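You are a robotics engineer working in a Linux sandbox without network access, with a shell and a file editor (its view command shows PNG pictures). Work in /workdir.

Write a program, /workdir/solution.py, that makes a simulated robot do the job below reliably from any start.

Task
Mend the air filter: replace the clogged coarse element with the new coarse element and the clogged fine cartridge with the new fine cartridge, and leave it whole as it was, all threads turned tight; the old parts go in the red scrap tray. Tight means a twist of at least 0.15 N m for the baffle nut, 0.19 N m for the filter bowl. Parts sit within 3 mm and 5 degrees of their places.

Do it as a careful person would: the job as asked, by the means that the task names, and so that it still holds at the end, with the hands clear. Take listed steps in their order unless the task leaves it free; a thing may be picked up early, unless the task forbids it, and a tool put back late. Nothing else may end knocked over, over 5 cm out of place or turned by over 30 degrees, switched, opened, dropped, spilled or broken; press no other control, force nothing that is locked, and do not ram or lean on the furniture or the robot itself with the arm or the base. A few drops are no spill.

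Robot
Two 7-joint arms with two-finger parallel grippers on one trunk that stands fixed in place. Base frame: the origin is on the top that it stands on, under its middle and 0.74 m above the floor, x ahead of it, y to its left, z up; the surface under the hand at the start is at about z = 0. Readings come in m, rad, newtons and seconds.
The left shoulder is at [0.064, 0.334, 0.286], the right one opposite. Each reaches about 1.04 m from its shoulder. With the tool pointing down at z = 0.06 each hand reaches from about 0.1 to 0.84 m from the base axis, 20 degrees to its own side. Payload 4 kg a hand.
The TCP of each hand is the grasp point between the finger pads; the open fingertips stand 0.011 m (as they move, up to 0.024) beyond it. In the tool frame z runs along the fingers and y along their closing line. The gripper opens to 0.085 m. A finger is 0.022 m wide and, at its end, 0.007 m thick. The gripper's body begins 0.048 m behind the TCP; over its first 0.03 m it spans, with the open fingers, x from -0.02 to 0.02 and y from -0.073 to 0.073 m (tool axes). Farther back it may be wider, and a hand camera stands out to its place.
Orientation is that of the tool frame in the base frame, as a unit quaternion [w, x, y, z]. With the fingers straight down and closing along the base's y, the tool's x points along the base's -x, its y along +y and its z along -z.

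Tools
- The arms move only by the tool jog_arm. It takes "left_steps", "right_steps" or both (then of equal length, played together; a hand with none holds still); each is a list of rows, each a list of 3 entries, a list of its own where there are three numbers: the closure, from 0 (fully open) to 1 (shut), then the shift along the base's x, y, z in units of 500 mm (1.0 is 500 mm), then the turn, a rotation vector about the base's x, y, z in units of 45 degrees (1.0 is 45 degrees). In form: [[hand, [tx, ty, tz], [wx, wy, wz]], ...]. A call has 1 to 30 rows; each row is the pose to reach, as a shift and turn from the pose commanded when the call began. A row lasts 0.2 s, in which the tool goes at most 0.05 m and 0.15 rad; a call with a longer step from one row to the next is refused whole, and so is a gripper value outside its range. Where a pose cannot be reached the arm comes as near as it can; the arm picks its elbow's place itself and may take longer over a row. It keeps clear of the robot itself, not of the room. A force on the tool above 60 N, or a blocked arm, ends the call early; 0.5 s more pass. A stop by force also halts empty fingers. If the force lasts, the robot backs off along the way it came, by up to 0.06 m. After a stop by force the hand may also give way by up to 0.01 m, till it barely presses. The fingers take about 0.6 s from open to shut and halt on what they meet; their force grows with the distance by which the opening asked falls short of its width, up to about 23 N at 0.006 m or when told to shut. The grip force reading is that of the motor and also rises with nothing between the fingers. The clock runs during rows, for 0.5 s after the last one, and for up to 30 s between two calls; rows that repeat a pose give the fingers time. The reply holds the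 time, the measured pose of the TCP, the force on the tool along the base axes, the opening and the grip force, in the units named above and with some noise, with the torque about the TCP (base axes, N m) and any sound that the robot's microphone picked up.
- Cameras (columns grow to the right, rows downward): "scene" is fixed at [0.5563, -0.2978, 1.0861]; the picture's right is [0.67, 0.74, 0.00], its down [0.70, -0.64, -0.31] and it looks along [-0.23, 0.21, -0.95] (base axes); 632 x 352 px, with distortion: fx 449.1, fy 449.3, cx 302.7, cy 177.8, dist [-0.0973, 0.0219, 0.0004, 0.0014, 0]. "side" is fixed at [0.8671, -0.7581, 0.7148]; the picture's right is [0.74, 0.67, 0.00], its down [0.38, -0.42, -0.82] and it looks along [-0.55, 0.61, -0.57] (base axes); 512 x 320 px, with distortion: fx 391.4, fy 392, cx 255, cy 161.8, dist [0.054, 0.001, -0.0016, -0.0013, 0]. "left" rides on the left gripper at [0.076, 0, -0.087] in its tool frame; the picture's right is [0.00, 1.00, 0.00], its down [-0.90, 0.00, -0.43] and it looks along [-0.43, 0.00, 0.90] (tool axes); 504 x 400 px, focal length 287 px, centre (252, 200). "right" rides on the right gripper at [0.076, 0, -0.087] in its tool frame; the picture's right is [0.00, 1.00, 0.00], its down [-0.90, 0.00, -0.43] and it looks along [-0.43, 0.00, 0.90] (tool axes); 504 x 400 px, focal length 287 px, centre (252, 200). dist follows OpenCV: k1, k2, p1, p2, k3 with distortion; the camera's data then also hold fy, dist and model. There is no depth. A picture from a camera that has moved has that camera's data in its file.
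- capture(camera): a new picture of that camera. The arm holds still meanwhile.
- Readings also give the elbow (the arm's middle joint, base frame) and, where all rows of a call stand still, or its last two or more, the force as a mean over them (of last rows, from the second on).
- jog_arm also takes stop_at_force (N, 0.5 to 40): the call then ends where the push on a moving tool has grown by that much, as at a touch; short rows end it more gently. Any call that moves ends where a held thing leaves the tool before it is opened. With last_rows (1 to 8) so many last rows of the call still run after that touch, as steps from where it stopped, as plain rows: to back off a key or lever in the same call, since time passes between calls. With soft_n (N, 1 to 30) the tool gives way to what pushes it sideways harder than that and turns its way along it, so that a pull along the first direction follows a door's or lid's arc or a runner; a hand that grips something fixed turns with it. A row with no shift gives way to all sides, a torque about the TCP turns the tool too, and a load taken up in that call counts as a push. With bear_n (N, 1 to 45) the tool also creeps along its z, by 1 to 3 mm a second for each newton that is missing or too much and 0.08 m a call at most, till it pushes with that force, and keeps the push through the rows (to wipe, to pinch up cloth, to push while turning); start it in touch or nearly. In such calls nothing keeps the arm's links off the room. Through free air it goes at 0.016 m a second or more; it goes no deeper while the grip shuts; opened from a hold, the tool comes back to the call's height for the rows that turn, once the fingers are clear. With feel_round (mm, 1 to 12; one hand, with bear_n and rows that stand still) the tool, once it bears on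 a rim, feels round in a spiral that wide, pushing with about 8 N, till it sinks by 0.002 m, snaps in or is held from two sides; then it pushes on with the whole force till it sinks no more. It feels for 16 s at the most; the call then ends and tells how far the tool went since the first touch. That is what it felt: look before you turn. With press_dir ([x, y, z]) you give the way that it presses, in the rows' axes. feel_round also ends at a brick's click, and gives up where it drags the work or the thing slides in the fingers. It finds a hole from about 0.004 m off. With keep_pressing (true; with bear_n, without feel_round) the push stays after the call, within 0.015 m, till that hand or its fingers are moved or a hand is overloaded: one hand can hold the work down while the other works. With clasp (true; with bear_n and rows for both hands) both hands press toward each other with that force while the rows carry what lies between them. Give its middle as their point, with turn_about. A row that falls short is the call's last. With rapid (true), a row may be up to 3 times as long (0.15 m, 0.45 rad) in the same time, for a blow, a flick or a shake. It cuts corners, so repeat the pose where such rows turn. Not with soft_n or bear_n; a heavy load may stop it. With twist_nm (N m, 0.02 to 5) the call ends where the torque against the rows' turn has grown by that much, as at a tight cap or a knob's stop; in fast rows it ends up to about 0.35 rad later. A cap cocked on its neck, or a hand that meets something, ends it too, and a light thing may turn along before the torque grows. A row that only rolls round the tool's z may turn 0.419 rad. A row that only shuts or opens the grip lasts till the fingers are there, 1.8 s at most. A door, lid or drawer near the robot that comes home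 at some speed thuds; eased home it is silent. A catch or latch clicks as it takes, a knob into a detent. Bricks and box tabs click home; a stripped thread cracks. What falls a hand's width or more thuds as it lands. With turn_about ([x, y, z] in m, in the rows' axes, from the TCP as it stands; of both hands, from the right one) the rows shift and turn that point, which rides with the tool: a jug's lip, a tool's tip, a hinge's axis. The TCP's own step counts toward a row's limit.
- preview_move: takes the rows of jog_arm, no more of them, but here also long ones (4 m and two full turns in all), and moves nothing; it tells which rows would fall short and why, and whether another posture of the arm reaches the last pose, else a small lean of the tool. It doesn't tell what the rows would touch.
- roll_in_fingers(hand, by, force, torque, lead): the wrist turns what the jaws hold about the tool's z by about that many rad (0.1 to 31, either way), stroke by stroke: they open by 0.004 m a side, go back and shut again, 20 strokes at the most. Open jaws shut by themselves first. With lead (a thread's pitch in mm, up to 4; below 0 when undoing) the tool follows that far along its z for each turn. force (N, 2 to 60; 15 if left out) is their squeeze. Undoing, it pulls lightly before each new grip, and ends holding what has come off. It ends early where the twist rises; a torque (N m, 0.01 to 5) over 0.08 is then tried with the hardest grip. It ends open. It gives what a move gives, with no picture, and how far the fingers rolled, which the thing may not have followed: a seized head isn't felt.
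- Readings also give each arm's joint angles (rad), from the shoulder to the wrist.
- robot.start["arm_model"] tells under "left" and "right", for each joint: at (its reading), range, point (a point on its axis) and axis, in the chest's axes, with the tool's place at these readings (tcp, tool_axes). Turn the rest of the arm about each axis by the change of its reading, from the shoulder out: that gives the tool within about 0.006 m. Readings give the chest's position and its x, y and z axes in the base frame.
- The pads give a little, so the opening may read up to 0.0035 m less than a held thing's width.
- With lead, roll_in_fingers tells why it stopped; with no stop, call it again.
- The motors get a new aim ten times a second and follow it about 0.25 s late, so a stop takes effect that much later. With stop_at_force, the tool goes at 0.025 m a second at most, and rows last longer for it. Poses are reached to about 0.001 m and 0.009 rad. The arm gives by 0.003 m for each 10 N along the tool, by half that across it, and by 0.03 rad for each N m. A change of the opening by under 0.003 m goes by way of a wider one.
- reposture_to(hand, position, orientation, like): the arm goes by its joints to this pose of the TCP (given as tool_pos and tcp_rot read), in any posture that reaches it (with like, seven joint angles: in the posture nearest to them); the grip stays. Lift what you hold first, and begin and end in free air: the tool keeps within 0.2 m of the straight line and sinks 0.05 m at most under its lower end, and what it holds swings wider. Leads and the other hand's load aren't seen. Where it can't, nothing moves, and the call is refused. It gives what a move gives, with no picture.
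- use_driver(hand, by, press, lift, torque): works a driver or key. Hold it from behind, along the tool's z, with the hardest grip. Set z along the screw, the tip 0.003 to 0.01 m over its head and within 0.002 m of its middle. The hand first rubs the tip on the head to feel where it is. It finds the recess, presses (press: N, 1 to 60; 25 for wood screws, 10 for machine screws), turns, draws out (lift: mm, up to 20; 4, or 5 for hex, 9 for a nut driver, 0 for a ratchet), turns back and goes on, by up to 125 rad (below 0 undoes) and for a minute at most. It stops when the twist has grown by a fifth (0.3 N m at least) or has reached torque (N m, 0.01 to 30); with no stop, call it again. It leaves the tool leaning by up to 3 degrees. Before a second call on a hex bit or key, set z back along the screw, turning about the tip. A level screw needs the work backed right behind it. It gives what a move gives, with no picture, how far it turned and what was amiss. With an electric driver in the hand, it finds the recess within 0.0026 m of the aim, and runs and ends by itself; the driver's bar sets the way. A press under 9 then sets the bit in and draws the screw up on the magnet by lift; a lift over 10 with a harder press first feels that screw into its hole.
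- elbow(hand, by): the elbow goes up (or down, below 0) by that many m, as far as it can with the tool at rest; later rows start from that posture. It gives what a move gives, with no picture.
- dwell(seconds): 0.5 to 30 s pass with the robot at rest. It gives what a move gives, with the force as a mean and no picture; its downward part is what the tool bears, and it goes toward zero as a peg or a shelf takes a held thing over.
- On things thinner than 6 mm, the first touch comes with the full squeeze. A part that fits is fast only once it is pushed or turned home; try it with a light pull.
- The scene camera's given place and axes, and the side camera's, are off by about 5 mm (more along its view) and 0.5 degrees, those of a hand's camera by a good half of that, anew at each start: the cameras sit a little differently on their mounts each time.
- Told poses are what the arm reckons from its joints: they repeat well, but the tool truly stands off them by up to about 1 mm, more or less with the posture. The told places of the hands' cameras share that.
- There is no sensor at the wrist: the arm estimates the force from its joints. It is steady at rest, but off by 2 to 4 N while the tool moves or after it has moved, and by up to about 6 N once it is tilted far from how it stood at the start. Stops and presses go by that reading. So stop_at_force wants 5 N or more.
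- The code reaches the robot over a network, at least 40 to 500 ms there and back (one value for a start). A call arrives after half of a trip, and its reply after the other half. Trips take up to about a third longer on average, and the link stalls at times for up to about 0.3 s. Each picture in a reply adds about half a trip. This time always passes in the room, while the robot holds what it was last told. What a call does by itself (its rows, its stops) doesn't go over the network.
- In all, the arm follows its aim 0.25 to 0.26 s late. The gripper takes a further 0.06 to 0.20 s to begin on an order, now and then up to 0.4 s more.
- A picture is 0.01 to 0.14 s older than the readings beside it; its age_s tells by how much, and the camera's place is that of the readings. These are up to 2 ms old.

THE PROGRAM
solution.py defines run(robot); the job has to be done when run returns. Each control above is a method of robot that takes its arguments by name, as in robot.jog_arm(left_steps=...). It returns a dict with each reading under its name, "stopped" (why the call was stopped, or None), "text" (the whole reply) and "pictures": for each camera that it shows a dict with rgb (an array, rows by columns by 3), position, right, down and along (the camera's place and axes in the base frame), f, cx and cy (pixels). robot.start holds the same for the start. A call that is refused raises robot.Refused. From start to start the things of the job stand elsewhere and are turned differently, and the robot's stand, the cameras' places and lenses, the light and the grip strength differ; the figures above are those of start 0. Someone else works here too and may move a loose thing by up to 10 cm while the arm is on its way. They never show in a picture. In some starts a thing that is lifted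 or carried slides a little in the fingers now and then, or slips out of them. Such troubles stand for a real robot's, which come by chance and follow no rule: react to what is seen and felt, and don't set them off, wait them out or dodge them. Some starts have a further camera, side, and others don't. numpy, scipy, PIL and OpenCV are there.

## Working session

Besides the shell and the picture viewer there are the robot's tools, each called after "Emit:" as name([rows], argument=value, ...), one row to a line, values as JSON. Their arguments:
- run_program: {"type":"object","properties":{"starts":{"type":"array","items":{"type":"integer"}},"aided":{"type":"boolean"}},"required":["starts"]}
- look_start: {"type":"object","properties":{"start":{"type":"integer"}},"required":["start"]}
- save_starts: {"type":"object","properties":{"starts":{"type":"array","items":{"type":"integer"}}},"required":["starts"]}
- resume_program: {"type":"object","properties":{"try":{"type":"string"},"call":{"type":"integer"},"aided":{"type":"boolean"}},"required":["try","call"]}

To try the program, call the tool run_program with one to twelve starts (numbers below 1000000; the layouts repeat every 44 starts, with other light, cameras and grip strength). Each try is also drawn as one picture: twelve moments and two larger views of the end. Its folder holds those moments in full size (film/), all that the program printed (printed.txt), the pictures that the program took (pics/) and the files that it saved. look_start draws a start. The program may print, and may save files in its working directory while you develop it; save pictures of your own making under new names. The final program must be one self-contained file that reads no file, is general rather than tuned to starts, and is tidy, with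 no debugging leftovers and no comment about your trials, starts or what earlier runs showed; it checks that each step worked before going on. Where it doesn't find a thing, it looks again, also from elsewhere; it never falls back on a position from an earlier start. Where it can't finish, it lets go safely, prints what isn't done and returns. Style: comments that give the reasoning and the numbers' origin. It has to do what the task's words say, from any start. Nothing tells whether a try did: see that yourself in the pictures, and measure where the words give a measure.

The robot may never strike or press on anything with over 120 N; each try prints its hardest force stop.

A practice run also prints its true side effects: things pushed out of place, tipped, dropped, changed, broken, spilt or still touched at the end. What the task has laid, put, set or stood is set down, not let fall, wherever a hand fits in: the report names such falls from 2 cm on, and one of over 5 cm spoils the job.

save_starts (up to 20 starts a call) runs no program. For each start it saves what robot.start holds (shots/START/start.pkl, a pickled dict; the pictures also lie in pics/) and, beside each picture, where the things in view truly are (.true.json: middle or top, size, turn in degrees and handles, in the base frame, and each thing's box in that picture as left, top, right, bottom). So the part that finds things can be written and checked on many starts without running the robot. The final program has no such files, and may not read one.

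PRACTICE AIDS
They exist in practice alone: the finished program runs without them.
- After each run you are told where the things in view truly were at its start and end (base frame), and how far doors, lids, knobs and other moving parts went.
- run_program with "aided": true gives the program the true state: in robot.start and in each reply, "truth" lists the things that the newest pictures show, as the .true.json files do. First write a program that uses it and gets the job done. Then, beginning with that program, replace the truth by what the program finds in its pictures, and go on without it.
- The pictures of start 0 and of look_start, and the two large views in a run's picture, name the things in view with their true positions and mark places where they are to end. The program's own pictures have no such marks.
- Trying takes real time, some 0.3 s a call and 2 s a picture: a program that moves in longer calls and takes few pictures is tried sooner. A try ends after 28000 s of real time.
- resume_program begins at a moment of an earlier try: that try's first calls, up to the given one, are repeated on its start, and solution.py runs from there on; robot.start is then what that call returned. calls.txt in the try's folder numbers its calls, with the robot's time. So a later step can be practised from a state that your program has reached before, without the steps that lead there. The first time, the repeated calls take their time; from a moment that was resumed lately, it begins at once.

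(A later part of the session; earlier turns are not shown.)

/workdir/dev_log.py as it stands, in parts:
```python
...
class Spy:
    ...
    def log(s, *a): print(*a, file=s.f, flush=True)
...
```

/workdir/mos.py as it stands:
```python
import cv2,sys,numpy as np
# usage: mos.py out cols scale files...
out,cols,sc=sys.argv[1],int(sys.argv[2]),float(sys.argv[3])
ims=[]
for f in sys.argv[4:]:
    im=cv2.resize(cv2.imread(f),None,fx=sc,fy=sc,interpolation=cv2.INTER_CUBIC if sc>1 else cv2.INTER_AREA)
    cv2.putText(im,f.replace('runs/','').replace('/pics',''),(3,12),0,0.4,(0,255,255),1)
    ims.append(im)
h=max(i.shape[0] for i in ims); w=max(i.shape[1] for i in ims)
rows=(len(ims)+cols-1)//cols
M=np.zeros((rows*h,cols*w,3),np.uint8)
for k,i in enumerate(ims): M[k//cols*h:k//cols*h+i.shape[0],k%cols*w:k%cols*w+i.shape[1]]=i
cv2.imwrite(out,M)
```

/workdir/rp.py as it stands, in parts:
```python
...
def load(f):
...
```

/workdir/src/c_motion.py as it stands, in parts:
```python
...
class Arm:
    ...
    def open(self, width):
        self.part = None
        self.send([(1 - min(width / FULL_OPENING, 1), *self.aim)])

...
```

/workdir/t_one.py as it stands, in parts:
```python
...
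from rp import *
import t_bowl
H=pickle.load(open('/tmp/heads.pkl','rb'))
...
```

Emit:
run_program(starts=[2260,2263,2246,2288,2289,2290,2292,2294,2304,2306,2307,2320], aided=true)

```text
start 2260: the program ran to its end; ended at 915 s after 400 calls; force stops 0; side effects: none; picture: runs/043_start2260/film.png
truly, at the start (base frame, m): new coarse element middle [0.259, -0.229, 0.017], turned 135.0 degrees; new fine cartridge middle [0.262, -0.388, 0.028], turned -74.0 degrees; baffle nut middle [0.15, -0.232, 0.102], turned 90.0 degrees; filter bowl middle [0.15, -0.232, 0.109], turned 90.0 degrees; filter bowl middle [0.15, -0.128, 0.109], turned 90.0 degrees; clogged coarse element middle [0.15, -0.232, 0.079], turned 90.0 degrees; clogged fine cartridge middle [0.15, -0.128, 0.09], turned 90.0 degrees; red scrap tray top [0.145, 0.08, 0.004], turned 90.0 degrees
truly, at the end (base frame, m): new coarse element middle [0.259, -0.229, 0.017], turned 135.0 degrees; new fine cartridge middle [0.262, -0.388, 0.028], turned -74.0 degrees; baffle nut middle [0.15, -0.232, 0.102], turned 90.0 degrees; filter bowl middle [0.15, -0.232, 0.109], turned 90.0 degrees; filter bowl middle [0.319, -0.04, 0.047], turned -173.0 degrees; clogged coarse element middle [0.15, -0.232, 0.079], turned 90.0 degrees; clogged fine cartridge middle [0.151, -0.128, 0.09], turned 90.0 degrees; red scrap tray top [0.145, 0.08, 0.004], turned 90.0 degrees; red scrap tray middle [0.145, 0.08, 0.018], turned 90.0 degrees
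[113] the fingers shut to 0.008 m, not on the fine filter's bowl; [296] the fine filter's bowl is nowhere to be seen; [357] the left hand fell short of [-0.007 -0.066  0.039]; 18 D 84 D 108 D 26 D 23 D 361 D 95

start 2263: the program ran to its end; ended at 1140 s after 465 calls; force stops 0; side effects: none; picture: runs/043_start2263/film.png
truly, at the start (base frame, m): new coarse element middle [0.102, -0.23, 0.017], turned 138.0 degrees; new fine cartridge middle [0.158, 0.182, 0.028], turned 166.0 degrees; baffle nut middle [0.2, -0.118, 0.102], turned -90.0 degrees; filter bowl middle [0.2, -0.118, 0.109], turned -90.0 degrees; filter bowl middle [0.2, -0.222, 0.109], turned -90.0 degrees; clogged coarse element middle [0.2, -0.118, 0.079], turned -90.0 degrees; clogged fine cartridge middle [0.2, -0.222, 0.09], turned -90.0 degrees; red scrap tray top [0.205, -0.43, 0.004], turned -90.0 degrees; filter leaflet middle [0.476, -0.159, 0.133], turned -103.0 degrees; red scrap tray middle [0.205, -0.43, 0.018], turned -90.0 degrees
truly, at the end (base frame, m): new coarse element middle [0.108, -0.242, 0.017], turned 113.0 degrees; new fine cartridge middle [0.158, 0.182, 0.028], turned 166.0 degrees; baffle nut middle [0.2, -0.118, 0.102], turned -90.0 degrees; filter bowl middle [0.2, -0.118, 0.109], turned -90.0 degrees; filter bowl middle [0.015, -0.155, 0.047], turned -67.0 degrees; clogged coarse element middle [0.2, -0.118, 0.079], turned -90.0 degrees; clogged fine cartridge middle [0.201, -0.223, 0.09], turned -90.0 degrees; red scrap tray top [0.205, -0.43, 0.004], turned -90.0 degrees; red scrap tray middle [0.205, -0.43, 0.018], turned -90.0 degrees
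[156] the fingers shut to 0.000 m, not on the fine filter's bowl; [214] the fingers shut to 0.028 m, not on the fine filter's bowl; [220] the left arm has no free way to [ 0.11 -0.21  0.14]; [256] something is under the fine filter's bowl; 19 D 92 D 252 D 214 20 D 81 D 88 D 125

start 2246: the program ran to its end; ended at 985 s after 442 calls; force stops 0; side effects: none; picture: runs/043_start2246/film.png
truly, at the start (base frame, m): new coarse element middle [0.3, 0.085, 0.017], turned -27.0 degrees; new fine cartridge middle [0.148, 0.262, 0.028], turned -126.0 degrees; baffle nut middle [0.2, 0.082, 0.102], turned -90.0 degrees; filter bowl middle [0.2, 0.082, 0.109], turned -90.0 degrees; filter bowl middle [0.2, -0.022, 0.109], turned -90.0 degrees; clogged coarse element middle [0.2, 0.082, 0.079], turned -90.0 degrees; clogged fine cartridge middle [0.2, -0.022, 0.09], turned -90.0 degrees; red scrap tray top [0.205, -0.23, 0.004], turned -90.0 degrees; filter leaflet middle [0.512, -0.007, 0.133], turned -83.0 degrees; red scrap tray middle [0.205, -0.23, 0.018], turned -90.0 degrees
truly, at the end (base frame, m): new coarse element middle [0.3, 0.085, 0.017], turned -27.0 degrees; new fine cartridge middle [0.148, 0.262, 0.028], turned -126.0 degrees; baffle nut middle [0.2, 0.082, 0.102], turned -90.0 degrees; filter bowl middle [0.2, 0.082, 0.109], turned -90.0 degrees; filter bowl middle [0.38, -0.32, 0.047], turned -164.0 degrees; clogged coarse element middle [0.2, 0.082, 0.079], turned -90.0 degrees; clogged fine cartridge middle [0.2, -0.023, 0.09], turned -91.0 degrees; red scrap tray top [0.205, -0.23, 0.004], turned -90.0 degrees; red scrap tray middle [0.205, -0.23, 0.018], turned -90.0 degrees; filter leaflet middle [0.512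, -0.007, 0.133], turned -83.0 degrees
[197] the fine filter's bowl is nowhere to be seen; 15 D 125 D 293 16 D 141 D 27 D 18 16 D 31

start 2288: the program ran to its end; ended at 918 s after 453 calls; force stops 0; side effects: fl bowl0 on the floor; picture: runs/043_start2288/film.png
truly, at the start (base frame, m): new coarse element middle [0.127, 0.036, 0.017], turned 44.0 degrees; new fine cartridge middle [0.232, -0.195, 0.028], turned -66.0 degrees; baffle nut middle [0.318, -0.1, 0.102], turned 0.0 degrees; filter bowl middle [0.318, -0.1, 0.109], turned 0.0 degrees; filter bowl middle [0.422, -0.1, 0.109], turned 0.0 degrees; clogged coarse element middle [0.318, -0.1, 0.079], turned 0.0 degrees; clogged fine cartridge middle [0.422, -0.1, 0.09], turned 0.0 degrees; red scrap tray top [0.63, -0.095, 0.004], turned 0.0 degrees; filter leaflet middle [0.405, 0.147, 0.133], turned -6.0 degrees; red scrap tray middle [0.63, -0.095, 0.018], turned 0.0 degrees
truly, at the end (base frame, m): new coarse element middle [0.127, 0.036, 0.017], turned 44.0 degrees; new fine cartridge middle [0.232, -0.195, 0.028], turned -66.0 degrees; baffle nut middle [0.318, -0.1, 0.102], turned 0.0 degrees; filter bowl middle [0.422, -0.1, 0.109], turned 0.0 degrees; clogged coarse element middle [0.318, -0.1, 0.079], turned 0.0 degrees; clogged fine cartridge middle [0.422, -0.1, 0.09], turned 0.0 degrees; red scrap tray top [0.63, -0.095, 0.004], turned 0.0 degrees; filter leaflet middle [0.405, 0.147, 0.133], turned -6.0 degrees
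[239] the coarse filter's bowl is nowhere to be seen; [318] the coarse filter's bowl is nowhere to be seen; [383] the coarse filter's bowl is nowhere to be seen; [453] the coarse filter's bowl is nowhere to be seen; 17 D 24 D 37 17 16 D 24 D 56 D FAIL538

start 2289: the program ran to its end; ended at 1392 s after 669 calls; force stops 0; side effects: none; picture: runs/043_start2289/film.png
truly, at the start (base frame, m): new coarse element middle [0.09, 0.148, 0.017], turned -34.0 degrees; new fine cartridge middle [0.107, 0.258, 0.028], turned 112.0 degrees; baffle nut middle [0.2, -0.018, 0.102], turned -90.0 degrees; filter bowl middle [0.2, -0.018, 0.109], turned -90.0 degrees; filter bowl middle [0.2, -0.122, 0.109], turned -90.0 degrees; clogged coarse element middle [0.2, -0.018, 0.079], turned -90.0 degrees; clogged fine cartridge middle [0.2, -0.122, 0.09], turned -90.0 degrees; red scrap tray top [0.205, -0.33, 0.004], turned -90.0 degrees; filter leaflet middle [0.488, -0.097, 0.133], turned -87.0 degrees; red scrap tray middle [0.205, -0.33, 0.018], turned -90.0 degrees
truly, at the end (base frame, m): new coarse element middle [0.09, 0.148, 0.017], turned -34.0 degrees; new fine cartridge middle [0.107, 0.258, 0.028], turned 112.0 degrees; baffle nut middle [0.2, -0.018, 0.102], turned -90.0 degrees; filter bowl middle [0.308, 0.555, -0.027], turned -39.0 degrees; filter bowl middle [0.2, -0.122, 0.109], turned -90.0 degrees; clogged coarse element middle [0.2, -0.018, 0.079], turned -90.0 degrees; clogged fine cartridge middle [0.2, -0.122, 0.09], turned -90.0 degrees; red scrap tray top [0.205, -0.33, 0.004], turned -90.0 degrees
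S S S [312] reposture_to was refused: it found no way there; nothing mov; [354] the left arm has no free way to [ 0.15 -0.45  0.14]; [520] the coarse filter's bowl is nowhere to be seen; [669] the coarse filter's bowl is nowhere to be seen; 16 D 23 D 22 16 D 202 D FAIL958

start 2290: the program ran to its end; ended at 887 s after 344 calls; force stops 0; side effects: none; picture: runs/043_start2290/film.png
truly, at the start (base frame, m): new coarse element middle [0.3, 0.085, 0.017], turned -27.0 degrees; new fine cartridge middle [0.148, 0.262, 0.028], turned -126.0 degrees; baffle nut middle [0.2, 0.082, 0.102], turned -90.0 degrees; filter bowl middle [0.2, 0.082, 0.109], turned -90.0 degrees; filter bowl middle [0.2, -0.022, 0.109], turned -90.0 degrees; clogged coarse element middle [0.2, 0.082, 0.079], turned -90.0 degrees; clogged fine cartridge middle [0.2, -0.022, 0.09], turned -90.0 degrees; red scrap tray top [0.205, -0.23, 0.004], turned -90.0 degrees; filter leaflet middle [0.512, -0.007, 0.133], turned -83.0 degrees; red scrap tray middle [0.205, -0.23, 0.018], turned -90.0 degrees
truly, at the end (base frame, m): new coarse element middle [0.3, 0.085, 0.017], turned -27.0 degrees; new fine cartridge middle [0.148, 0.262, 0.028], turned -126.0 degrees; baffle nut middle [0.2, 0.082, 0.102], turned -90.0 degrees; filter bowl middle [0.2, 0.082, 0.109], turned -90.0 degrees; filter bowl middle [0.197, 0.021, 0.125], turned -131.0 degrees; clogged coarse element middle [0.2, 0.082, 0.079], turned -90.0 degrees; clogged fine cartridge middle [0.2, -0.022, 0.09], turned -91.0 degrees; red scrap tray top [0.205, -0.23, 0.004], turned -90.0 degrees
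[113] the fine filter's bowl is nowhere to be seen; [197] the fine filter's bowl is nowhere to be seen; [269] the fine filter's bowl is nowhere to be seen; [344] the fine filter's bowl is nowhere to be seen; 20 D FAIL728

start 2292: the program ran to its end; ended at 751 s after 349 calls; force stops 0; side effects: none; picture: runs/043_start2292/film.png
truly, at the start (base frame, m): new coarse element middle [0.103, 0.139, 0.017], turned 14.0 degrees; new fine cartridge middle [0.203, 0.284, 0.028], turned -131.0 degrees; baffle nut middle [0.2, 0.132, 0.102], turned -90.0 degrees; filter bowl middle [0.2, 0.132, 0.109], turned -90.0 degrees; filter bowl middle [0.2, 0.028, 0.109], turned -90.0 degrees; clogged coarse element middle [0.2, 0.132, 0.079], turned -90.0 degrees; clogged fine cartridge middle [0.2, 0.028, 0.09], turned -90.0 degrees; red scrap tray top [0.205, -0.18, 0.004], turned -90.0 degrees; filter leaflet middle [0.5, 0.216, 0.133], turned -94.0 degrees; red scrap tray middle [0.205, -0.18, 0.018], turned -90.0 degrees
truly, at the end (base frame, m): new coarse element middle [0.103, 0.139, 0.017], turned 14.0 degrees; new fine cartridge middle [0.203, 0.284, 0.028], turned -131.0 degrees; baffle nut middle [0.2, 0.132, 0.102], turned -90.0 degrees; filter bowl middle [0.2, 0.132, 0.109], turned -90.0 degrees; filter bowl middle [0.38, -0.12, 0.047], turned 13.0 degrees; clogged coarse element middle [0.2, 0.132, 0.079], turned -90.0 degrees; clogged fine cartridge middle [0.2, 0.028, 0.09], turned -90.0 degrees; red scrap tray top [0.205, -0.18, 0.004], turned -90.0 degrees; red scrap tray middle [0.205, -0.18, 0.018], turned -90.0 degrees; filter leaflet middle [0.5, 0.216, 0.133], turned -94.0 degrees
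15 D 87 D 92 D 28 D 82 18 15 D 21 D 26 D 98

start 2294: the program ran to its end; ended at 797 s after 344 calls; force stops 0; side effects: none; picture: runs/043_start2294/film.png
truly, at the start (base frame, m): new coarse element middle [0.196, 0.358, 0.017], turned 126.0 degrees; new fine cartridge middle [0.166, 0.246, 0.028], turned 106.0 degrees; baffle nut middle [0.15, 0.132, 0.102], turned -90.0 degrees; filter bowl middle [0.15, 0.132, 0.109], turned -90.0 degrees; filter bowl middle [0.15, 0.028, 0.109], turned -90.0 degrees; clogged coarse element middle [0.15, 0.132, 0.079], turned -90.0 degrees; clogged fine cartridge middle [0.15, 0.028, 0.09], turned -90.0 degrees; red scrap tray top [0.155, -0.18, 0.004], turned -90.0 degrees; filter leaflet middle [0.456, 0.125, 0.133], turned -82.0 degrees; parts bin middle [0.55, 0.54, 0.063], turned -87.0 degrees; red scrap tray middle [0.155, -0.18, 0.018], turned -90.0 degrees
truly, at the end (base frame, m): new coarse element middle [0.196, 0.358, 0.017], turned 126.0 degrees; new fine cartridge middle [0.166, 0.246, 0.028], turned 106.0 degrees; baffle nut middle [0.15, 0.132, 0.102], turned -90.0 degrees; filter bowl middle [0.15, 0.132, 0.109], turned -90.0 degrees; filter bowl middle [0.341, -0.22, 0.047], turned 26.0 degrees; clogged coarse element middle [0.15, 0.132, 0.079], turned -90.0 degrees; clogged fine cartridge middle [0.149, 0.028, 0.09], turned -88.0 degrees; red scrap tray top [0.155, -0.18, 0.004], turned -90.0 degrees; red scrap tray middle [0.155, -0.18, 0.018], turned -90.0 degrees; filter leaflet middle [0.457, 0.125, 0.133], turned -82.0 degrees
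[93] the fingers shut to 0.028 m, not on the fine filter's bowl; [329] the fine filter's bowl has fallen onto its place; 16 D 84 D 104 D 117 D 31 D 144 D 83

start 2304: the program ran to its end; ended at 813 s after 365 calls; force stops 0; side effects: none; picture: runs/043_start2304/film.png
truly, at the start (base frame, m): new coarse element middle [0.259, -0.229, 0.017], turned 135.0 degrees; new fine cartridge middle [0.262, -0.388, 0.028], turned -74.0 degrees; baffle nut middle [0.15, -0.232, 0.102], turned 90.0 degrees; filter bowl middle [0.15, -0.232, 0.109], turned 90.0 degrees; filter bowl middle [0.15, -0.128, 0.109], turned 90.0 degrees; clogged coarse element middle [0.15, -0.232, 0.079], turned 90.0 degrees; clogged fine cartridge middle [0.15, -0.128, 0.09], turned 90.0 degrees; red scrap tray top [0.145, 0.08, 0.004], turned 90.0 degrees
truly, at the end (base frame, m): new coarse element middle [0.259, -0.229, 0.017], turned 135.0 degrees; new fine cartridge middle [0.262, -0.388, 0.028], turned -74.0 degrees; baffle nut middle [0.15, -0.232, 0.102], turned 90.0 degrees; filter bowl middle [0.15, -0.232, 0.109], turned 90.0 degrees; filter bowl middle [0.432, -0.163, 0.025], turned 79.0 degrees; clogged coarse element middle [0.15, -0.232, 0.079], turned 90.0 degrees; clogged fine cartridge middle [0.151, -0.128, 0.09], turned -167.0 degrees; red scrap tray top [0.145, 0.08, 0.004], turned 90.0 degrees; filter leaflet middle [-0.131, -0.298, 0.133], turned 83.0 degrees; parts bin middle [-0.25, -0.64, 0.063], turned 93.0 degrees
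[86] the left hand fell short of [ 0.369 -0.034  0.087]; [276] the fine filter's bowl is nowhere to be seen; [353] no hand can get at the fine filter's bowl; [358] no hand can get at the fine filter's bowl; [363] no hand can get at the fine filter's bowl; 16 D 23 D 17 D 97 17 D 51 D 27 D FAIL389

start 2306: the program ran to its end; ended at 1132 s after 561 calls; force stops 0; side effects: none; picture: runs/043_start2306/film.png
truly, at the start (base frame, m): new coarse element middle [0.379, -0.149, 0.017], turned 79.0 degrees; new fine cartridge middle [0.104, 0.184, 0.028], turned -83.0 degrees; baffle nut middle [0.2, -0.118, 0.102], turned -90.0 degrees; filter bowl middle [0.2, -0.118, 0.109], turned -90.0 degrees; filter bowl middle [0.2, -0.222, 0.109], turned -90.0 degrees; clogged coarse element middle [0.2, -0.118, 0.079], turned -90.0 degrees; clogged fine cartridge middle [0.2, -0.222, 0.09], turned -90.0 degrees; red scrap tray top [0.205, -0.43, 0.004], turned -90.0 degrees; filter leaflet middle [0.524, -0.088, 0.133], turned -95.0 degrees; red scrap tray middle [0.205, -0.43, 0.018], turned -90.0 degrees
truly, at the end (base frame, m): new coarse element middle [0.379, -0.149, 0.017], turned 79.0 degrees; new fine cartridge middle [0.104, 0.184, 0.028], turned -83.0 degrees; baffle nut middle [0.2, -0.118, 0.102], turned -90.0 degrees; filter bowl middle [0.28, 0.06, 0.047], turned 178.0 degrees; filter bowl middle [0.2, -0.222, 0.109], turned -90.0 degrees; clogged coarse element middle [0.2, -0.118, 0.079], turned -90.0 degrees; clogged fine cartridge middle [0.2, -0.222, 0.09], turned -90.0 degrees; red scrap tray top [0.205, -0.43, 0.004], turned -90.0 degrees; filter leaflet middle [0.524, -0.088, 0.133], turned -95.0 degrees
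S S [357] something is under the coarse filter's bowl; 17 D 115 D 207 15 D 91 D 23 D 152 D 141 D 132

start 2307: the program ran to its end; ended at 843 s after 374 calls; force stops 0; side effects: none; picture: runs/043_start2307/film.png
truly, at the start (base frame, m): new coarse element middle [0.102, -0.23, 0.017], turned 138.0 degrees; new fine cartridge middle [0.158, 0.182, 0.028], turned 166.0 degrees; baffle nut middle [0.2, -0.118, 0.102], turned -90.0 degrees; filter bowl middle [0.2, -0.118, 0.109], turned -90.0 degrees; filter bowl middle [0.2, -0.222, 0.109], turned -90.0 degrees; clogged coarse element middle [0.2, -0.118, 0.079], turned -90.0 degrees; clogged fine cartridge middle [0.2, -0.222, 0.09], turned -90.0 degrees; red scrap tray top [0.205, -0.43, 0.004], turned -90.0 degrees; filter leaflet middle [0.476, -0.159, 0.133], turned -103.0 degrees
truly, at the end (base frame, m): new coarse element middle [0.102, -0.23, 0.017], turned 138.0 degrees; new fine cartridge middle [0.158, 0.182, 0.028], turned 166.0 degrees; baffle nut middle [0.2, -0.118, 0.102], turned -90.0 degrees; filter bowl middle [0.2, -0.118, 0.109], turned -90.0 degrees; filter bowl middle [0.22, 0.059, 0.047], turned -137.0 degrees; clogged coarse element middle [0.2, -0.118, 0.079], turned -90.0 degrees; clogged fine cartridge middle [0.2, -0.222, 0.09], turned -102.0 degrees; red scrap tray top [0.205, -0.438, 0.004], turned -90.0 degrees; filter leaflet middle [0.477, -0.159, 0.133], turned -103.0 degrees
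[57] the fingers shut to 0.028 m, not on the fine filter's bowl; [225] the fingers shut to 0.028 m, not on the fine filter's bowl; [292] the fingers shut to 0.000 m, not on the fine filter's bowl; 16 D 145 20 18 D 49 D 16 D 20 D 246 D 36

start 2320: the program ran to its end; ended at 843 s after 349 calls; force stops 0; side effects: none; picture: runs/043_start2320/film.png
truly, at the start (base frame, m): new coarse element middle [0.16, 0.034, 0.017], turned 122.0 degrees; new fine cartridge middle [0.304, -0.192, 0.028], turned 167.0 degrees; baffle nut middle [0.2, -0.118, 0.102], turned -90.0 degrees; filter bowl middle [0.2, -0.118, 0.109], turned -90.0 degrees; filter bowl middle [0.2, -0.222, 0.109], turned -90.0 degrees; clogged coarse element middle [0.2, -0.118, 0.079], turned -90.0 degrees; clogged fine cartridge middle [0.2, -0.222, 0.09], turned -90.0 degrees; red scrap tray top [0.205, -0.43, 0.004], turned -90.0 degrees; filter leaflet middle [0.516, -0.168, 0.133], turned -111.0 degrees; red scrap tray middle [0.205, -0.43, 0.018], turned -90.0 degrees
truly, at the end (base frame, m): new coarse element middle [0.243, 0.062, 0.017], turned 129.0 degrees; new fine cartridge middle [0.304, -0.192, 0.028], turned 167.0 degrees; baffle nut middle [0.2, -0.118, 0.102], turned -90.0 degrees; filter bowl middle [0.2, -0.118, 0.109], turned -90.0 degrees; filter bowl middle [0.047, -0.137, 0.047], turned 50.0 degrees; clogged coarse element middle [0.2, -0.118, 0.079], turned -90.0 degrees; clogged fine cartridge middle [0.2, -0.222, 0.09], turned -90.0 degrees; red scrap tray middle [0.205, -0.43, 0.018], turned -90.0 degrees
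[216] the fingers shut to 0.000 m, not on the fine filter's bowl; 16 D 130 D 22 D 63 23 D 187 D 135 D 24
```

```bash
cd /workdir && cat runs/043*/log.txt | grep ":repo" | sed 's/.* dq //' | awk '{print $1,$2,$4,$6}' > /tmp/rep.txt; python - <<'E'
import numpy as np
d=np.loadtxt('/tmp/rep.txt'); print(len(d)); m=np.maximum(d[:,0],d[:,1]/2)
print(np.percentile(d[:,2],[5,50,95,99,100]), np.percentile(d[:,3],[50,95,99,100]))
print(d[np.argsort(-d[:,2])[:10]]); print(d[np.argsort(-d[:,3])[:5]])
E
grep -B3 "REFUSED" runs/043*/log.txt | cut -c1-200; grep -h "blocked" runs/043*/log.txt | head; sed -n '/^255 /,$p' runs/043_start2304/log.txt | grep -v "capture" | tail -50 | cut -c1-170
```

```text
1442
[ 1.3  2.3  4.3  6.9 13.3] [0.02 0.13 0.31 0.84]
[[5.50e-01 2.99e+00 1.33e+01 1.00e-02]
 [5.50e-01 1.00e-02 9.30e+00 1.00e-02]
 [4.80e-01 1.00e-02 8.80e+00 2.00e-02]
 [4.90e-01 1.05e+00 8.50e+00 2.00e-02]
 [4.80e-01 5.10e-01 8.40e+00 3.00e-02]
 [5.00e-01 5.40e-01 8.10e+00 5.00e-02]
 [3.30e-01 1.00e-02 8.10e+00 1.60e-01]
 [4.80e-01 5.30e-01 8.00e+00 1.00e-02]
 [9.00e-02 0.00e+00 8.00e+00 0.00e+00]
 [1.00e-01 0.00e+00 7.50e+00 0.00e+00]]
[[0.36 0.32 3.8  0.84]
 [0.35 0.31 3.1  0.57]
 [0.28 0.21 2.8  0.46]
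 [0.27 0.28 2.4  0.42]
 [0.33 0.01 2.7  0.41]]
runs/043_start2289/log.txt-309  664.6 reposture<drive<go<travel l:repo p(0.4339 0.1259 0.2846) y2.72 tl0.413 o0.0707 F(-4 2 1) T0.21 q3 0.02 q7 0.37 dq 0.50 0.49 dt 2.4 off 0.00
runs/043_start2289/log.txt-310  666.7 reposture<drive<go<travel l:repo p(0.2687 -0.0497 0.2780) y1.83 tl0.501 o0.0707 F(-3 2 1) T0.01 q3 -0.03 q7 0.84 dq 0.48 0.47 dt 2.1 off 0.03
runs/043_start2289/log.txt-311  668.7 reposture<drive<go<travel l:repo p(0.2412 -0.2670 0.2224) y1.44 tl0.660 o0.0707 F(-1 3 1) T0.25 q3 -0.04 q7 1.21 dq 0.33 0.37 dt 2.0 off 0.04
runs/043_start2289/log.txt:312 REFUSED reposture_to it found no way there; nothing moved
323  731.4 jog_arm<drive<go<make_way cpu2 l p(0.3572 0.0327 0.4400) y2.36 tl0.008 o0.0496 F(-1 -2 0) T0.15 q3 0.15 q7 0.04 n10
324  733.8 reposture<drive<go<travel r:repo p(-0.0604 -0.7273 0.3296) y1.27 tl0.007 o0.0851 F(-0 0 1) T0.09 q3 -0.01 q7 -0.01 dq 0.54 0.01 dt 2.4 off 0.05
325  735.9 reposture<drive<go<travel r:repo p(0.1402 -0.7320 0.3196) y1.77 tl0.004 o0.0851 F(-1 1 0) T0.05 q3 -0.11 q7 -0.03 dq 0.41 0.02 dt 2.1 off 0.08
326  738.1 reposture<drive<go<travel r:repo p(0.3171 -0.6426 0.3094) y2.25 tl0.004 o0.0851 F(-0 -1 0) T0.00 q3 0.00 q7 -0.01 dq 0.58 0.02 dt 2.2 off 0.02
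327  740.2 reposture<drive<go<travel r:repo p(0.4299 -0.4827 0.3007) y2.75 tl0.007 o0.0851 F(-0 -0 0) T-0.01 q3 -0.00 q7 0.00 dq 0.48 0.01 dt 2.1 off 0.01
328  741.0 jog_arm<glide<drive<go r p(0.4294 -0.4833 0.2997) y2.74 tl0.007 o0.0851 F(-0 -0 1) T0.05 q3 -0.00 q7 0.00 n1
   SPOT fine filter's bowl right False False true ([0.432, -0.163, 0.025], 92) err False
330  746.9 reposture<drive<go<travel cpu2 l:repo p(0.4303 0.1772 0.2995) y-2.49 tl0.002 o0.0496 F(-1 -0 1) T0.10 q3 0.03 q7 -1.04 dq 0.49 1.08 dt 4.2 off 0.03
331  747.8 jog_arm<glide<drive<go l p(0.4291 0.1769 0.3009) y-2.49 tl0.002 o0.0496 F(0 0 -0) T0.15 q3 0.03 q7 -1.04 n1
   SPOT fine filter's bowl left False False true ([0.432, -0.163, 0.025], 92) err False
   SPOT fine filter's bowl scene False False true ([0.432, -0.163, 0.025], 92) err False
   SPOT fine filter's bowl side False False true ([0.432, -0.163, 0.025], 92) err False
335  756.3 reposture<drive<go<travel cpu2 r:repo p(0.2641 -0.6359 0.3116) y2.41 tl0.003 o0.0851 F(-1 -0 -0) T-0.01 q3 0.04 q7 0.27 dq 0.55 0.27 dt 6.3 off 0.05
336  758.8 reposture<drive<go<travel r:repo p(0.0597 -0.6652 0.3201) y2.09 tl0.006 o0.0851 F(-1 -0 -0) T-0.01 q3 0.09 q7 0.54 dq 0.55 0.27 dt 2.5 off 0.09
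337  761.1 reposture<drive<go<travel r:repo p(-0.1082 -0.5813 0.3267) y1.77 tl0.004 o0.0851 F(-2 -1 0) T-0.05 q3 0.39 q7 0.78 dq 0.31 0.24 dt 2.3 off 0.40
338  764.2 reposture<drive<go<travel r:repo p(-0.1895 -0.4331 0.3297) y1.44 tl0.004 o0.0851 F(-0 -1 0) T-0.01 q3 0.14 q7 1.03 dq 0.82 0.24 dt 3.1 off 0.17
339  765.3 reposture<drive<go<travel r:repo p(-0.1893 -0.4333 0.3002) y1.44 tl0.004 o0.0851 F(-1 -1 1) T0.18 q3 0.16 q7 1.03 dq 0.10 0.00 dt 1.1 off 0.18
340  766.1 jog_arm<glide<drive<go r p(-0.1893 -0.4334 0.2999) y1.44 tl0.004 o0.0851 F(-0 -1 1) T0.12 q3 0.16 q7 1.04 n1
   SPOT fine filter's bowl right False False true ([0.432, -0.163, 0.025], 92) err False
342  770.5 jog_arm<drive<go<make_way r p(-0.2365 -0.6270 0.3402) y2.38 tl0.004 o0.0851 F(-2 0 1) T0.02 q3 -0.10 q7 1.58 n10
343  772.2 reposture<drive<go<travel l:repo p(0.3432 0.0470 0.2998) y-2.88 tl0.006 o0.0496 F(2 -2 0) T0.06 q3 -0.01 q7 -1.05 dq 0.36 0.01 dt 1.7 off 0.03
344  774.0 reposture<drive<go<travel l:repo p(0.2129 -0.0401 0.3000) y3.01 tl0.003 o0.0496 F(3 0 0) T0.08 q3 -0.02 q7 -1.05 dq 0.39 0.00 dt 1.8 off 0.02
345  774.8 jog_arm<glide<drive<go l p(0.2133 -0.0396 0.3002) y3.01 tl0.004 o0.0496 F(2 0 -0) T0.10 q3 -0.02 q7 -1.05 n1
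   SPOT fine filter's bowl left False False true ([0.432, -0.163, 0.025], 92) err False
   SPOT fine filter's bowl scene False False true ([0.432, -0.163, 0.025], 92) err False
   SPOT fine filter's bowl side False False true ([0.432, -0.163, 0.025], 92) err False
349  783.7 jog_arm<drive<go<make_way cpu2 l p(0.3564 0.0333 0.4400) y2.36 tl0.002 o0.0496 F(0 -2 1) T0.17 q3 -0.01 q7 -0.01 n7
350  785.5 jog_arm<drive<go<travel r p(-0.1315 -0.5206 0.2994) y2.88 tl0.004 o0.0851 F(-2 -1 0) T0.16 q3 -0.09 q7 2.11 n6
   SPOT fine filter's bowl right [-0.033 -0.319  0.026] [ 0.97 -0.25  0.  ] true ([0.432, -0.163, 0.025], 92) err [-465. -156.    0.]
352  791.0 jog_arm<drive<go<travel r p(-0.0327 -0.4390 0.1604) y1.57 tl0.500 o0.0851 F(-3 -1 1) T-0.16 q3 -0.23 q7 0.15 n15
   SPOT fine filter's bowl right [-0.034 -0.336  0.026] [ 0.97 -0.23  0.  ] true ([0.432, -0.163, 0.025], 92) err [-466. -173.    0.]
SETBACK no hand can get at the fine filter's bowl
RECOVER
354  794.6 jog_arm<feel_to<back_out<recover r p(-0.0322 -0.4389 0.2101) y1.57 tl0.499 o0.0851 F(-3 -1 0) T-0.36 q3 -0.22 q7 0.23 n2
   SPOT fine filter's bowl right False False true ([0.432, -0.163, 0.025], 92) err False
   SPOT fine filter's bowl scene [-0.027 -0.311  0.026] [-0.98  0.19  0.  ] true ([0.432, -0.163, 0.025], 92) err [-459. -148.    0.]
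357  799.4 jog_arm<drive<go<travel cpu2 r p(-0.0268 -0.4302 0.1600) y1.57 tl0.503 o0.0851 F(-3 -1 1) T-0.17 q3 -0.26 q7 0.14 n2
   SPOT fine filter's bowl right [-0.083 -0.282  0.026] [ 0.25 -0.97  0.  ] true ([0.432, -0.163, 0.025], 92) err [-515. -119.    0.]
SETBACK no hand can get at the fine filter's bowl
RECOVER
359  802.9 jog_arm<feel_to<back_out<recover r p(-0.0264 -0.4308 0.2096) y1.58 tl0.499 o0.0851 F(-4 -2 2) T-0.44 q3 -0.24 q7 0.22 n2
   SPOT fine filter's bowl right False False true ([0.432, -0.163, 0.025], 92) err False
   SPOT fine filter's bowl scene [-0.027 -0.311  0.026] [-0.98  0.19  0.  ] true ([0.432, -0.163, 0.025], 92) err [-459. -148.    0.]
362  807.8 jog_arm<drive<go<travel cpu2 r p(-0.0269 -0.4302 0.1595) y1.57 tl0.497 o0.0851 F(-4 -1 2) T-0.13 q3 -0.22 q7 0.14 n2
   SPOT fine filter's bowl right [-0.089 -0.284  0.026] [ 0.42 -0.91  0.  ] true ([0.432, -0.163, 0.025], 92) err [-521. -121.    0.]
SETBACK no hand can get at the fine filter's bowl
STEP withdraw []
RECOVER
364  811.5 jog_arm<feel_to<back_out<recover r p(-0.0264 -0.4306 0.2101) y1.57 tl0.494 o0.0851 F(-4 -1 1) T-0.30 q3 -0.21 q7 0.22 n2
365  813.3 jog_arm<drive<go<move_high r p(-0.0265 -0.4311 0.3002) y1.57 tl0.004 o0.0851 F(-0 -1 0) T-0.08 q3 0.01 q7 0.71 n6
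```

```bash
cd /workdir && cat > ls_spot.py <<'E'
import pickle,glob,sys
lo,hi=int(sys.argv[2]),int(sys.argv[3])
for f in sorted(glob.glob('runs/0*%s/spot_*.pkl'%sys.argv[1])):
    d=pickle.load(open(f,'rb'))
    if lo<=d['call']<=hi: print(f[-7:-4],d['call'],d['camera'],'N' if d['near'] else '',end=' | ')
print()
E
grep ROOM runs/043_start2304/log.txt | tail -1 | cut -c1-300; grep -n "DROP" runs/043_start2304/log.txt | tail -1; awk '/^DROP/{n++} n>=5' runs/043_start2304/log.txt | grep -A1 capture | grep -v "^--" | awk '/capture/{c=$1} /SPOT/{print c,$5,$6,$7,$8,$9}' | tail -42 | tr '\n' ';'; python ls_spot.py 43_start2304 195 365
```

```text
   ROOM plate [ 0.1517 -0.1792  1.5711] coarse [ 0.1517 -0.2312  0.    ] tray [0.14681302 0.0847433  1.60579633] leaf [-0.03764585 -0.31242508  1.46923383] bin [-0.20723602 -0.62647913 -0.0375    ] 0.20258184 [[-0.61, -0.31], [0.6, 0.53]]
223:DROP fine filter's bowl [ 0.195 -0.133  0.188]
250 side [-0.117 -0.706 0.033] [;252 right False False true ([0.432,;256 left False False true ([0.432,;260 left False False true ([0.432,;261 scene False False true ([0.432,;262 side False False true ([0.432,;275 right False False true ([0.432,;277 right False False true ([0.432,;278 scene False False true ([0.432,;279 side [ 0.426 -0.163 0.026];290 left False False true ([0.432,;293 right False False true ([0.432,;296 left False False true ([0.432,;298 left False False true ([0.432,;300 left False False true ([0.432,;302 left False False true ([0.432,;303 scene False False true ([0.432,;304 side False False true ([0.432,;306 left False False true ([0.432,;308 left False False true ([0.432,;309 scene False False true ([0.432,;310 side False False true ([0.432,;315 right False False true ([0.432,;320 left False False true ([0.432,;321 scene False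 False true ([0.432,;322 side False False true ([0.432,;329 right False False true ([0.432,;332 left False False true ([0.432,;333 scene False False true ([0.432,;334 side False False true ([0.432,;341 right False False true ([0.432,;346 left False False true ([0.432,;347 scene False False true ([0.432,;348 side False False true ([0.432,;351 right [-0.033 -0.319 0.026] [;353 right [-0.034 -0.336 0.026] [;355 right False False true ([0.432,;356 scene [-0.027 -0.311 0.026] [-0.98;358 right [-0.083 -0.282 0.026] [;360 right False False true ([0.432,;361 scene [-0.027 -0.311 0.026] [-0.98;363 right [-0.089 -0.284 0.026] [;027 195 left N | 029 201 left  | 030 203 left  | 031 204 scene  | 032 205 side  | 033 220 right  | 034 235 left  | 035 236 scene  | 036 237 side  | 037 239 right  | 038 248 right  | 039 249 scene  | 040 250 side  | 041 252 right N | 042 250 side  | 043 256 left  | 044 260 left  | 045 261 scene  | 046 262 side  | 047 275 right  | 048 277 right  | 049 278 scene  | 050 279 side  | 051 290 left N | 052 279 side  | 053 293 right N | 054 279 side  | 055 296 left N | 056 279 side  | 057 298 left N | 058 279 side  | 059 300 left  | 060 302 left  | 061 303 scene  | 062 304 side  | 063 306 left  | 064 308 left  | 065 309 scene  | 066 310 side  | 067 315 right  | 068 320 left  | 069 321 scene  | 070 322 side  | 071 329 right  | 072 332 left  | 073 333 scene  | 074 334 side  | 075 341 right  | 076 346 left  | 077 347 scene  | 078 348 side  | 079 351 right  | 080 353 right N | 081 355 right  | 082 356 scene  | 083 358 right N | 084 360 right  | 085 361 scene  | 086 363 right N | 
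```

```bash
cd /workdir && sed -i 's/^H=pickle.load.*//; s/^import t_bowl//' t_one.py; python t_one.py 43_start2304/051 43_start2304/071 43_start2304/080 43_start2304/082; python mos.py v/m.png 1 0.75 v/m.png
```

```text
43_start2304/051 near True misses 0 ([0.432, -0.163, 0.025], 92) time 0.0 0.5 12
  0.51 [ 0.407 -0.17   0.047] [0. 0. 1.] [0.07 0.25 1.   0.37 0.67 1.  ]
  0.51 [ 0.407 -0.17   0.047] [0. 0. 1.] [0.07 0.25 1.   0.37 0.67 1.  ]
  0.44 [ 0.359 -0.026  0.026] [ 0.4  -0.92  0.  ] [0.18 0.54 0.3  0.45 0.61 0.56]
43_start2304/071 near 0.0 misses 0 ([0.432, -0.163, 0.025], 92) time 0.0 1.5 16
  0.36 [ 0.421 -0.14   0.026] [ 0.99 -0.13  0.  ] [0.17 0.25 1.   0.39 0.72 1.  ]
  0.29 [-0.007 -0.375  0.026] [ 1.   -0.01  0.  ] [0.06 0.71 0.43 0.37 0.54 0.62]
  0.29 [ 0.103 -0.399  0.047] [0. 0. 1.] [-0.    0.3   1.    0.4   0.54  1.  ]
43_start2304/080 near True misses 0 ([0.432, -0.163, 0.025], 92) time 0.0 0.7 11
  0.61 [-0.034 -0.336  0.026] [ 0.97 -0.23  0.  ] [0.11 0.65 1.   0.19 0.55 1.  ]
  0.45 [-0.024 -0.316  0.033] [ 0.97 -0.15 -0.2 ] [0.13 0.72 1.   0.17 0.29 0.56]
  0.43 [-0.026 -0.373  0.026] [0.93 0.37 0.  ] [0.06 0.58 1.   0.2  0.56 1.  ]
43_start2304/082 near 0.0 misses 0 ([0.432, -0.163, 0.025], 92) time 0.0 1.8 32
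  0.64 [-0.027 -0.311  0.026] [-0.98  0.19  0.  ] [0.42 0.58 0.57 0.87 0.88 1.  ]
  0.58 [-0.029 -0.306  0.026] [1.   0.08 0.  ] [0.26 0.63 1.   0.36 0.87 1.  ]
  0.55 [ 0.059 -0.623  0.026] [-0.17 -0.99  0.  ] [0.26 0.47 0.39 0.41 0.74 0.69]
```

View /workdir/v/m.png

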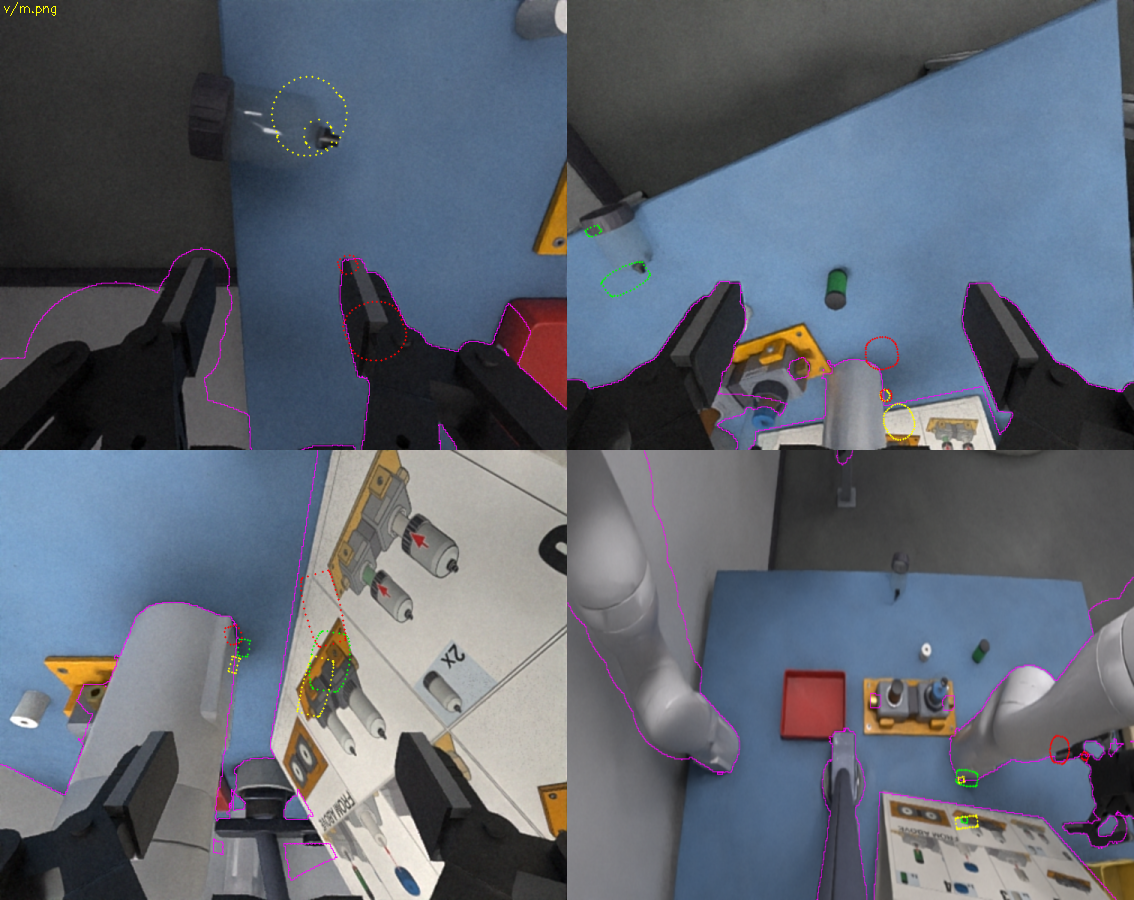

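```bash
cd /workdir && cat > sp.sh <<'E'
#!/bin/bash
# sp.sh dir from to : compact list of spots and setbacks between calls
awk -v a=$2 -v b=$3 '/^ *[0-9]+ /{c=$1} c>=a&&c<=b&&/SPOT|SETBACK|DROP/{print c,$0}' runs/$1/log.txt | sed -E "s/ +SPOT [a-z' ]*(bowl|nut|element|cartridge)//; s/False False/-/; s/ err False//; s/  +/ /g" | awk '{t=$0; sub(/.*true /,"",t); sub(/ err.*/,"",t); if (t==p) sub(/ true .*\)/,""); p=t; printf "%s; ", $0}' | cut -c1-2500; echo
E
chmod +x sp.sh; ./sp.sh 043_start2260 170 300; ./sp.sh 043_start2246 95 205; ./sp.sh 043_start2290 35 115
```

```text
175 DROP fine filter's bowl [ 0.178 -0.122 0.192]; 175 SETBACK the fine filter's bowl slipped out of the fingers; 179 left - true ([0.232, -0.118, 0.051], 10); 180 scene -; 181 side [ 0.263 -0.188 0.033] [ 0.33 -0.92 0.2 ] err [ 31. -70. -18.]; 183 left -; 183 side [ 0.224 -0.195 0.03 ] [-0.68 -0.73 0. ] err [ -8. -77. -20.]; 185 left -; 185 side -; 187 left [ 0.251 -0.12 0.026] [ 1. -0.05 0. ] err [ 19. -2. -26.]; 190 left -; 190 left [ 0.19 -0.117 0.109] [0. 0. 1.] err [-42. 1. 58.]; 192 left [ 0.254 -0.112 0.026] [0.95 0.3 0. ] err [ 22. 6. -26.]; 196 left -; 198 left -; 199 left -; 200 scene -; 201 side [0.22 0.073 0.026] [ 0.16 -0.99 0. ] err [-12. 191. -26.]; 204 left -; 204 side [ 0.24 -0.151 0.026] [ 0.31 -0.95 0. ] err [ 8. -33. -26.]; 207 left -; 207 side -; 209 left -; 211 left -; 212 scene -; 213 side [ 0.135 -0.014 0.03 ] [0.34 0.94 0. ] err [-97. 104. -22.]; 215 left -; 215 side [ 0.231 -0.111 0.047] [0. 0. 1.] err [-1. 7. -4.]; 217 left [ 0.224 -0.121 0.047] [0. 0. 1.] err [-8. -3. -4.]; 219 left -; 221 left -; 222 left -; 223 scene -; 224 side -; 226 left -; 228 left -; 229 scene -; 230 side -; 232 left -; 234 left -; 235 scene -; 236 side -; 242 right -; 246 left -; 247 scene -; 248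 side -; 253 right -; 263 right -; 264 scene -; 265 side -; 268 right -; 280 left -; 281 scene -; 282 side -; 286 right -; 296 SETBACK the fine filter's bowl is nowhere to be seen; 297 right [ 0.253 -0.129 0.026] [ 0.88 -0.47 0. ] true ([0.232, -0.118, 0.051], 10) err [ 21. -11. -26.]; 299 right -; 299 right [ 0.253 -0.129 0.026] [ 0.88 -0.47 0. ] err [ 21. -11. -26.]; 

102 right [ 0.338 -0.082 0.047] [0. 0. 1.] true ([0.34, -0.08, 0.047], 0) err [-2. -2. 0.]; 113 DROP fine filter's bowl [0.135 0.085 0.224]; 113 SETBACK the fine filter's bowl slipped out of the fingers; 116 right - true ([-0.102, 0.192, 0.025], 92); 117 scene [-0.095 0.194 0.026] [-0.37 -0.93 0. ] err [7. 2. 0.]; 119 right -; 119 scene [ 0.611 -0.193 0.026] [0.16 0.99 0. ] err [ 713. -385. 0.]; 127 right -; 127 scene -; 128 side -; 134 right -; 136 right -; 137 scene -; 138 side [ 0.33 -0.355 0.033] [-0.07 -0.98 -0.2 ] err [ 432. -547. 8.]; 140 right -; 140 side -; 147 left -; 152 right -; 153 scene -; 154 side -; 156 right -; 158 right -; 159 scene -; 160 side -; 165 right -; 170 left -; 171 scene -; 172 side -; 174 left -; 180 left [0.185 0.014 0.109] [0. 0. 1.] err [ 287. -178. 84.]; 182 left -; 182 left -; 183 scene -; 184 side -; 194 right -; 197 SETBACK the fine filter's bowl is nowhere to be seen; 198 left - true ([-0.102, 0.192, 0.025], 92); 199 scene [-0.096 0.194 0.026] [-0.34 -0.94 0. ] err [6. 2. 0.]; 

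40 right [0.041 0.162 0.047] [0. 0. 1.] true ([0.039, 0.159, 0.047], 0) err [2. 3. 0.]; 51 DROP fine filter's bowl [ 0.194 -0.007 0.254]; 51 SETBACK the fine filter's bowl slipped out of the fingers; 54 right - true ([0.197, 0.021, 0.125], 59); 55 scene -; 56 side -; 58 right -; 60 right -; 61 scene -; 62 side -; 64 right -; 67 left -; 68 scene -; 69 side -; 72 right -; 79 left -; 80 scene -; 81 side -; 90 right -; 94 right -; 95 scene -; 96 side -; 98 right -; 104 right -; 105 scene -; 106 side -; 112 left -; 113 SETBACK the fine filter's bowl is nowhere to be seen; 114 right - true ([0.197, 0.021, 0.125], 59); 115 scene -; 
```

```bash
cd /workdir && python ls_spot.py 43_start2260 190 220; python ls_spot.py 43_start2246 116 120; python ls_spot.py 43_start2290 54 65; ./sp.sh 043_start2260 297 400 | cut -c1-900
```

```text
026 190 left N | 028 192 left N | 029 196 left N | 030 198 left N | 031 199 left  | 032 200 scene  | 033 201 side  | 034 204 left N | 035 201 side  | 036 207 left N | 037 201 side  | 038 209 left  | 039 211 left  | 040 212 scene  | 041 213 side  | 042 215 left N | 043 213 side  | 044 217 left N | 045 219 left N | 
004 116 right  | 005 117 scene  | 006 119 right N | 007 117 scene  | 009 117 scene  | 
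001 54 right  | 002 55 scene  | 003 56 side  | 004 58 right  | 005 60 right  | 006 61 scene  | 007 62 side  | 008 64 right  | 
297 right [ 0.253 -0.129 0.026] [ 0.88 -0.47 0. ] true ([0.232, -0.118, 0.051], 10) err [ 21. -11. -26.]; 299 right -; 299 right [ 0.253 -0.129 0.026] [ 0.88 -0.47 0. ] err [ 21. -11. -26.]; 301 right -; 301 right -; 302 scene -; 303 side [ 0.263 -0.189 0.033] [ 0.33 -0.92 0.2 ] err [ 31. -71. -18.]; 305 right [ 0.231 -0.226 0.026] [0.94 0.34 0. ] err [ -1. -108. -26.]; 315 left -; 317 left [ 0.228 -0.086 0.026] [0.05 1. 0. ] err [ -4. 32. -26.]; 319 left -; 322 left -; 323 left -; 324 scene -; 325 side [ 0.274 -0.172 0.033] [ 0.73 -0.65 0.2 ] err [ 42. -54. -18.]; 327 left [ 0.234 -0.117 0.047] [0. 0. 1.] err [ 2. 1. -4.]; 329 left -; 331 left [ 0.231 -0.117 0.047] [0. 0. 1.] err [-1. 1. -4.]; 342 DROP fine filter's bowl [ 0.174 -0.133 0.211]; 342 SETBACK the fine filter's bowl slipped out of the fingers; 345 left [-0.031 -0.073 0.026] [ 0.98 -0.22 0. ] true ([-0.029, -0.073, 0.025], 92
```

```bash
cd /workdir && python t_one.py 43_start2260/044 43_start2260/045 43_start2246/006 43_start2290/001 43_start2290/004 43_start2290/003; python mos.py v/m.png 1 0.7 v/m.png
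```

```text
43_start2260/044 near True misses 0 ([0.232, -0.118, 0.051], 10) time 0.0 0.9 24
  0.75 [ 0.224 -0.121  0.047] [0. 0. 1.] [0.33 0.88 1.   0.28 0.78 1.  ]
  0.71 [ 0.23  -0.121  0.047] [0. 0. 1.] [0.22 0.81 1.   0.39 0.7  1.  ]
  0.64 [ 0.22  -0.108  0.026] [0.95 0.31 0.  ] [0.08 0.62 1.   0.41 0.76 1.  ]
43_start2260/045 near True misses 0 ([0.232, -0.118, 0.051], 10) time 0.0 1.0 27
  0.62 [ 0.236 -0.104  0.047] [0. 0. 1.] [0.09 0.42 1.   0.41 0.74 1.  ]
  0.44 [ 0.236 -0.104  0.047] [0. 0. 1.] [0.09 0.42 1.   0.41 0.74 1.  ]
  0.41 [ 0.223 -0.106  0.026] [ 0.6 -0.8  0. ] [0.06 0.58 1.   0.28 0.66 1.  ]
43_start2246/006 near True misses 0 ([-0.102, 0.192, 0.025], 92) time 0.0 0.4 10
  0.49 [-0.065  0.212  0.047] [0. 0. 1.] [0.05 0.18 0.66 0.22 0.4  0.56]
  0.46 [-0.069  0.214  0.047] [0. 0. 1.] [0.02 0.16 0.61 0.27 0.3  0.44]
  0.30 [-0.091  0.246  0.026] [ 0.53 -0.85  0.  ] [0.   0.   0.   0.58 0.79 0.81]
43_start2290/001 near 0.0 misses 0 ([0.197, 0.021, 0.125], 59) time 0.0 1.0 22
  0.40 [0.273 0.073 0.047] [0. 0. 1.] [0.04 0.43 1.   0.12 0.93 1.  ]
  0.35 [ 0.238 -0.1    0.026] [ 0.46 -0.89  0.  ] [0.14 0.51 1.   0.4  0.64 0.5 ]
  0.34 [ 0.162 -0.023  0.109] [0. 0. 1.] [0.08 0.35 1.   0.47 0.66 1.  ]
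43_start2290/004 near 0.0 misses 0 ([0.197, 0.021, 0.125], 59) time 0.0 1.1 25
  0.47 [ 0.348 -0.156  0.026] [-0.88  0.48  0.  ] [0.16 0.61 0.23 0.51 0.84 0.62]
  0.40 [0.218 0.018 0.109] [0. 0. 1.] [0.06 0.24 1.   0.83 0.73 0.94]
  0.40 [0.218 0.018 0.109] [0. 0. 1.] [0.06 0.23 1.   0.83 0.73 0.94]
43_start2290/003 near 0.0 misses 0 ([0.197, 0.021, 0.125], 59) time 0.0 1.7 42
  0.54 [0.183 0.089 0.088] [-0.24 -0.97  0.  ] [0.25 0.71 1.   0.51 0.89 1.  ]
  0.53 [0.172 0.129 0.109] [0. 0. 1.] [0.06 0.85 1.   0.38 0.76 1.  ]
  0.50 [0.212 0.001 0.088] [ 0.96 -0.28  0.  ] [0.29 0.67 1.   0.66 0.7  1.  ]
```

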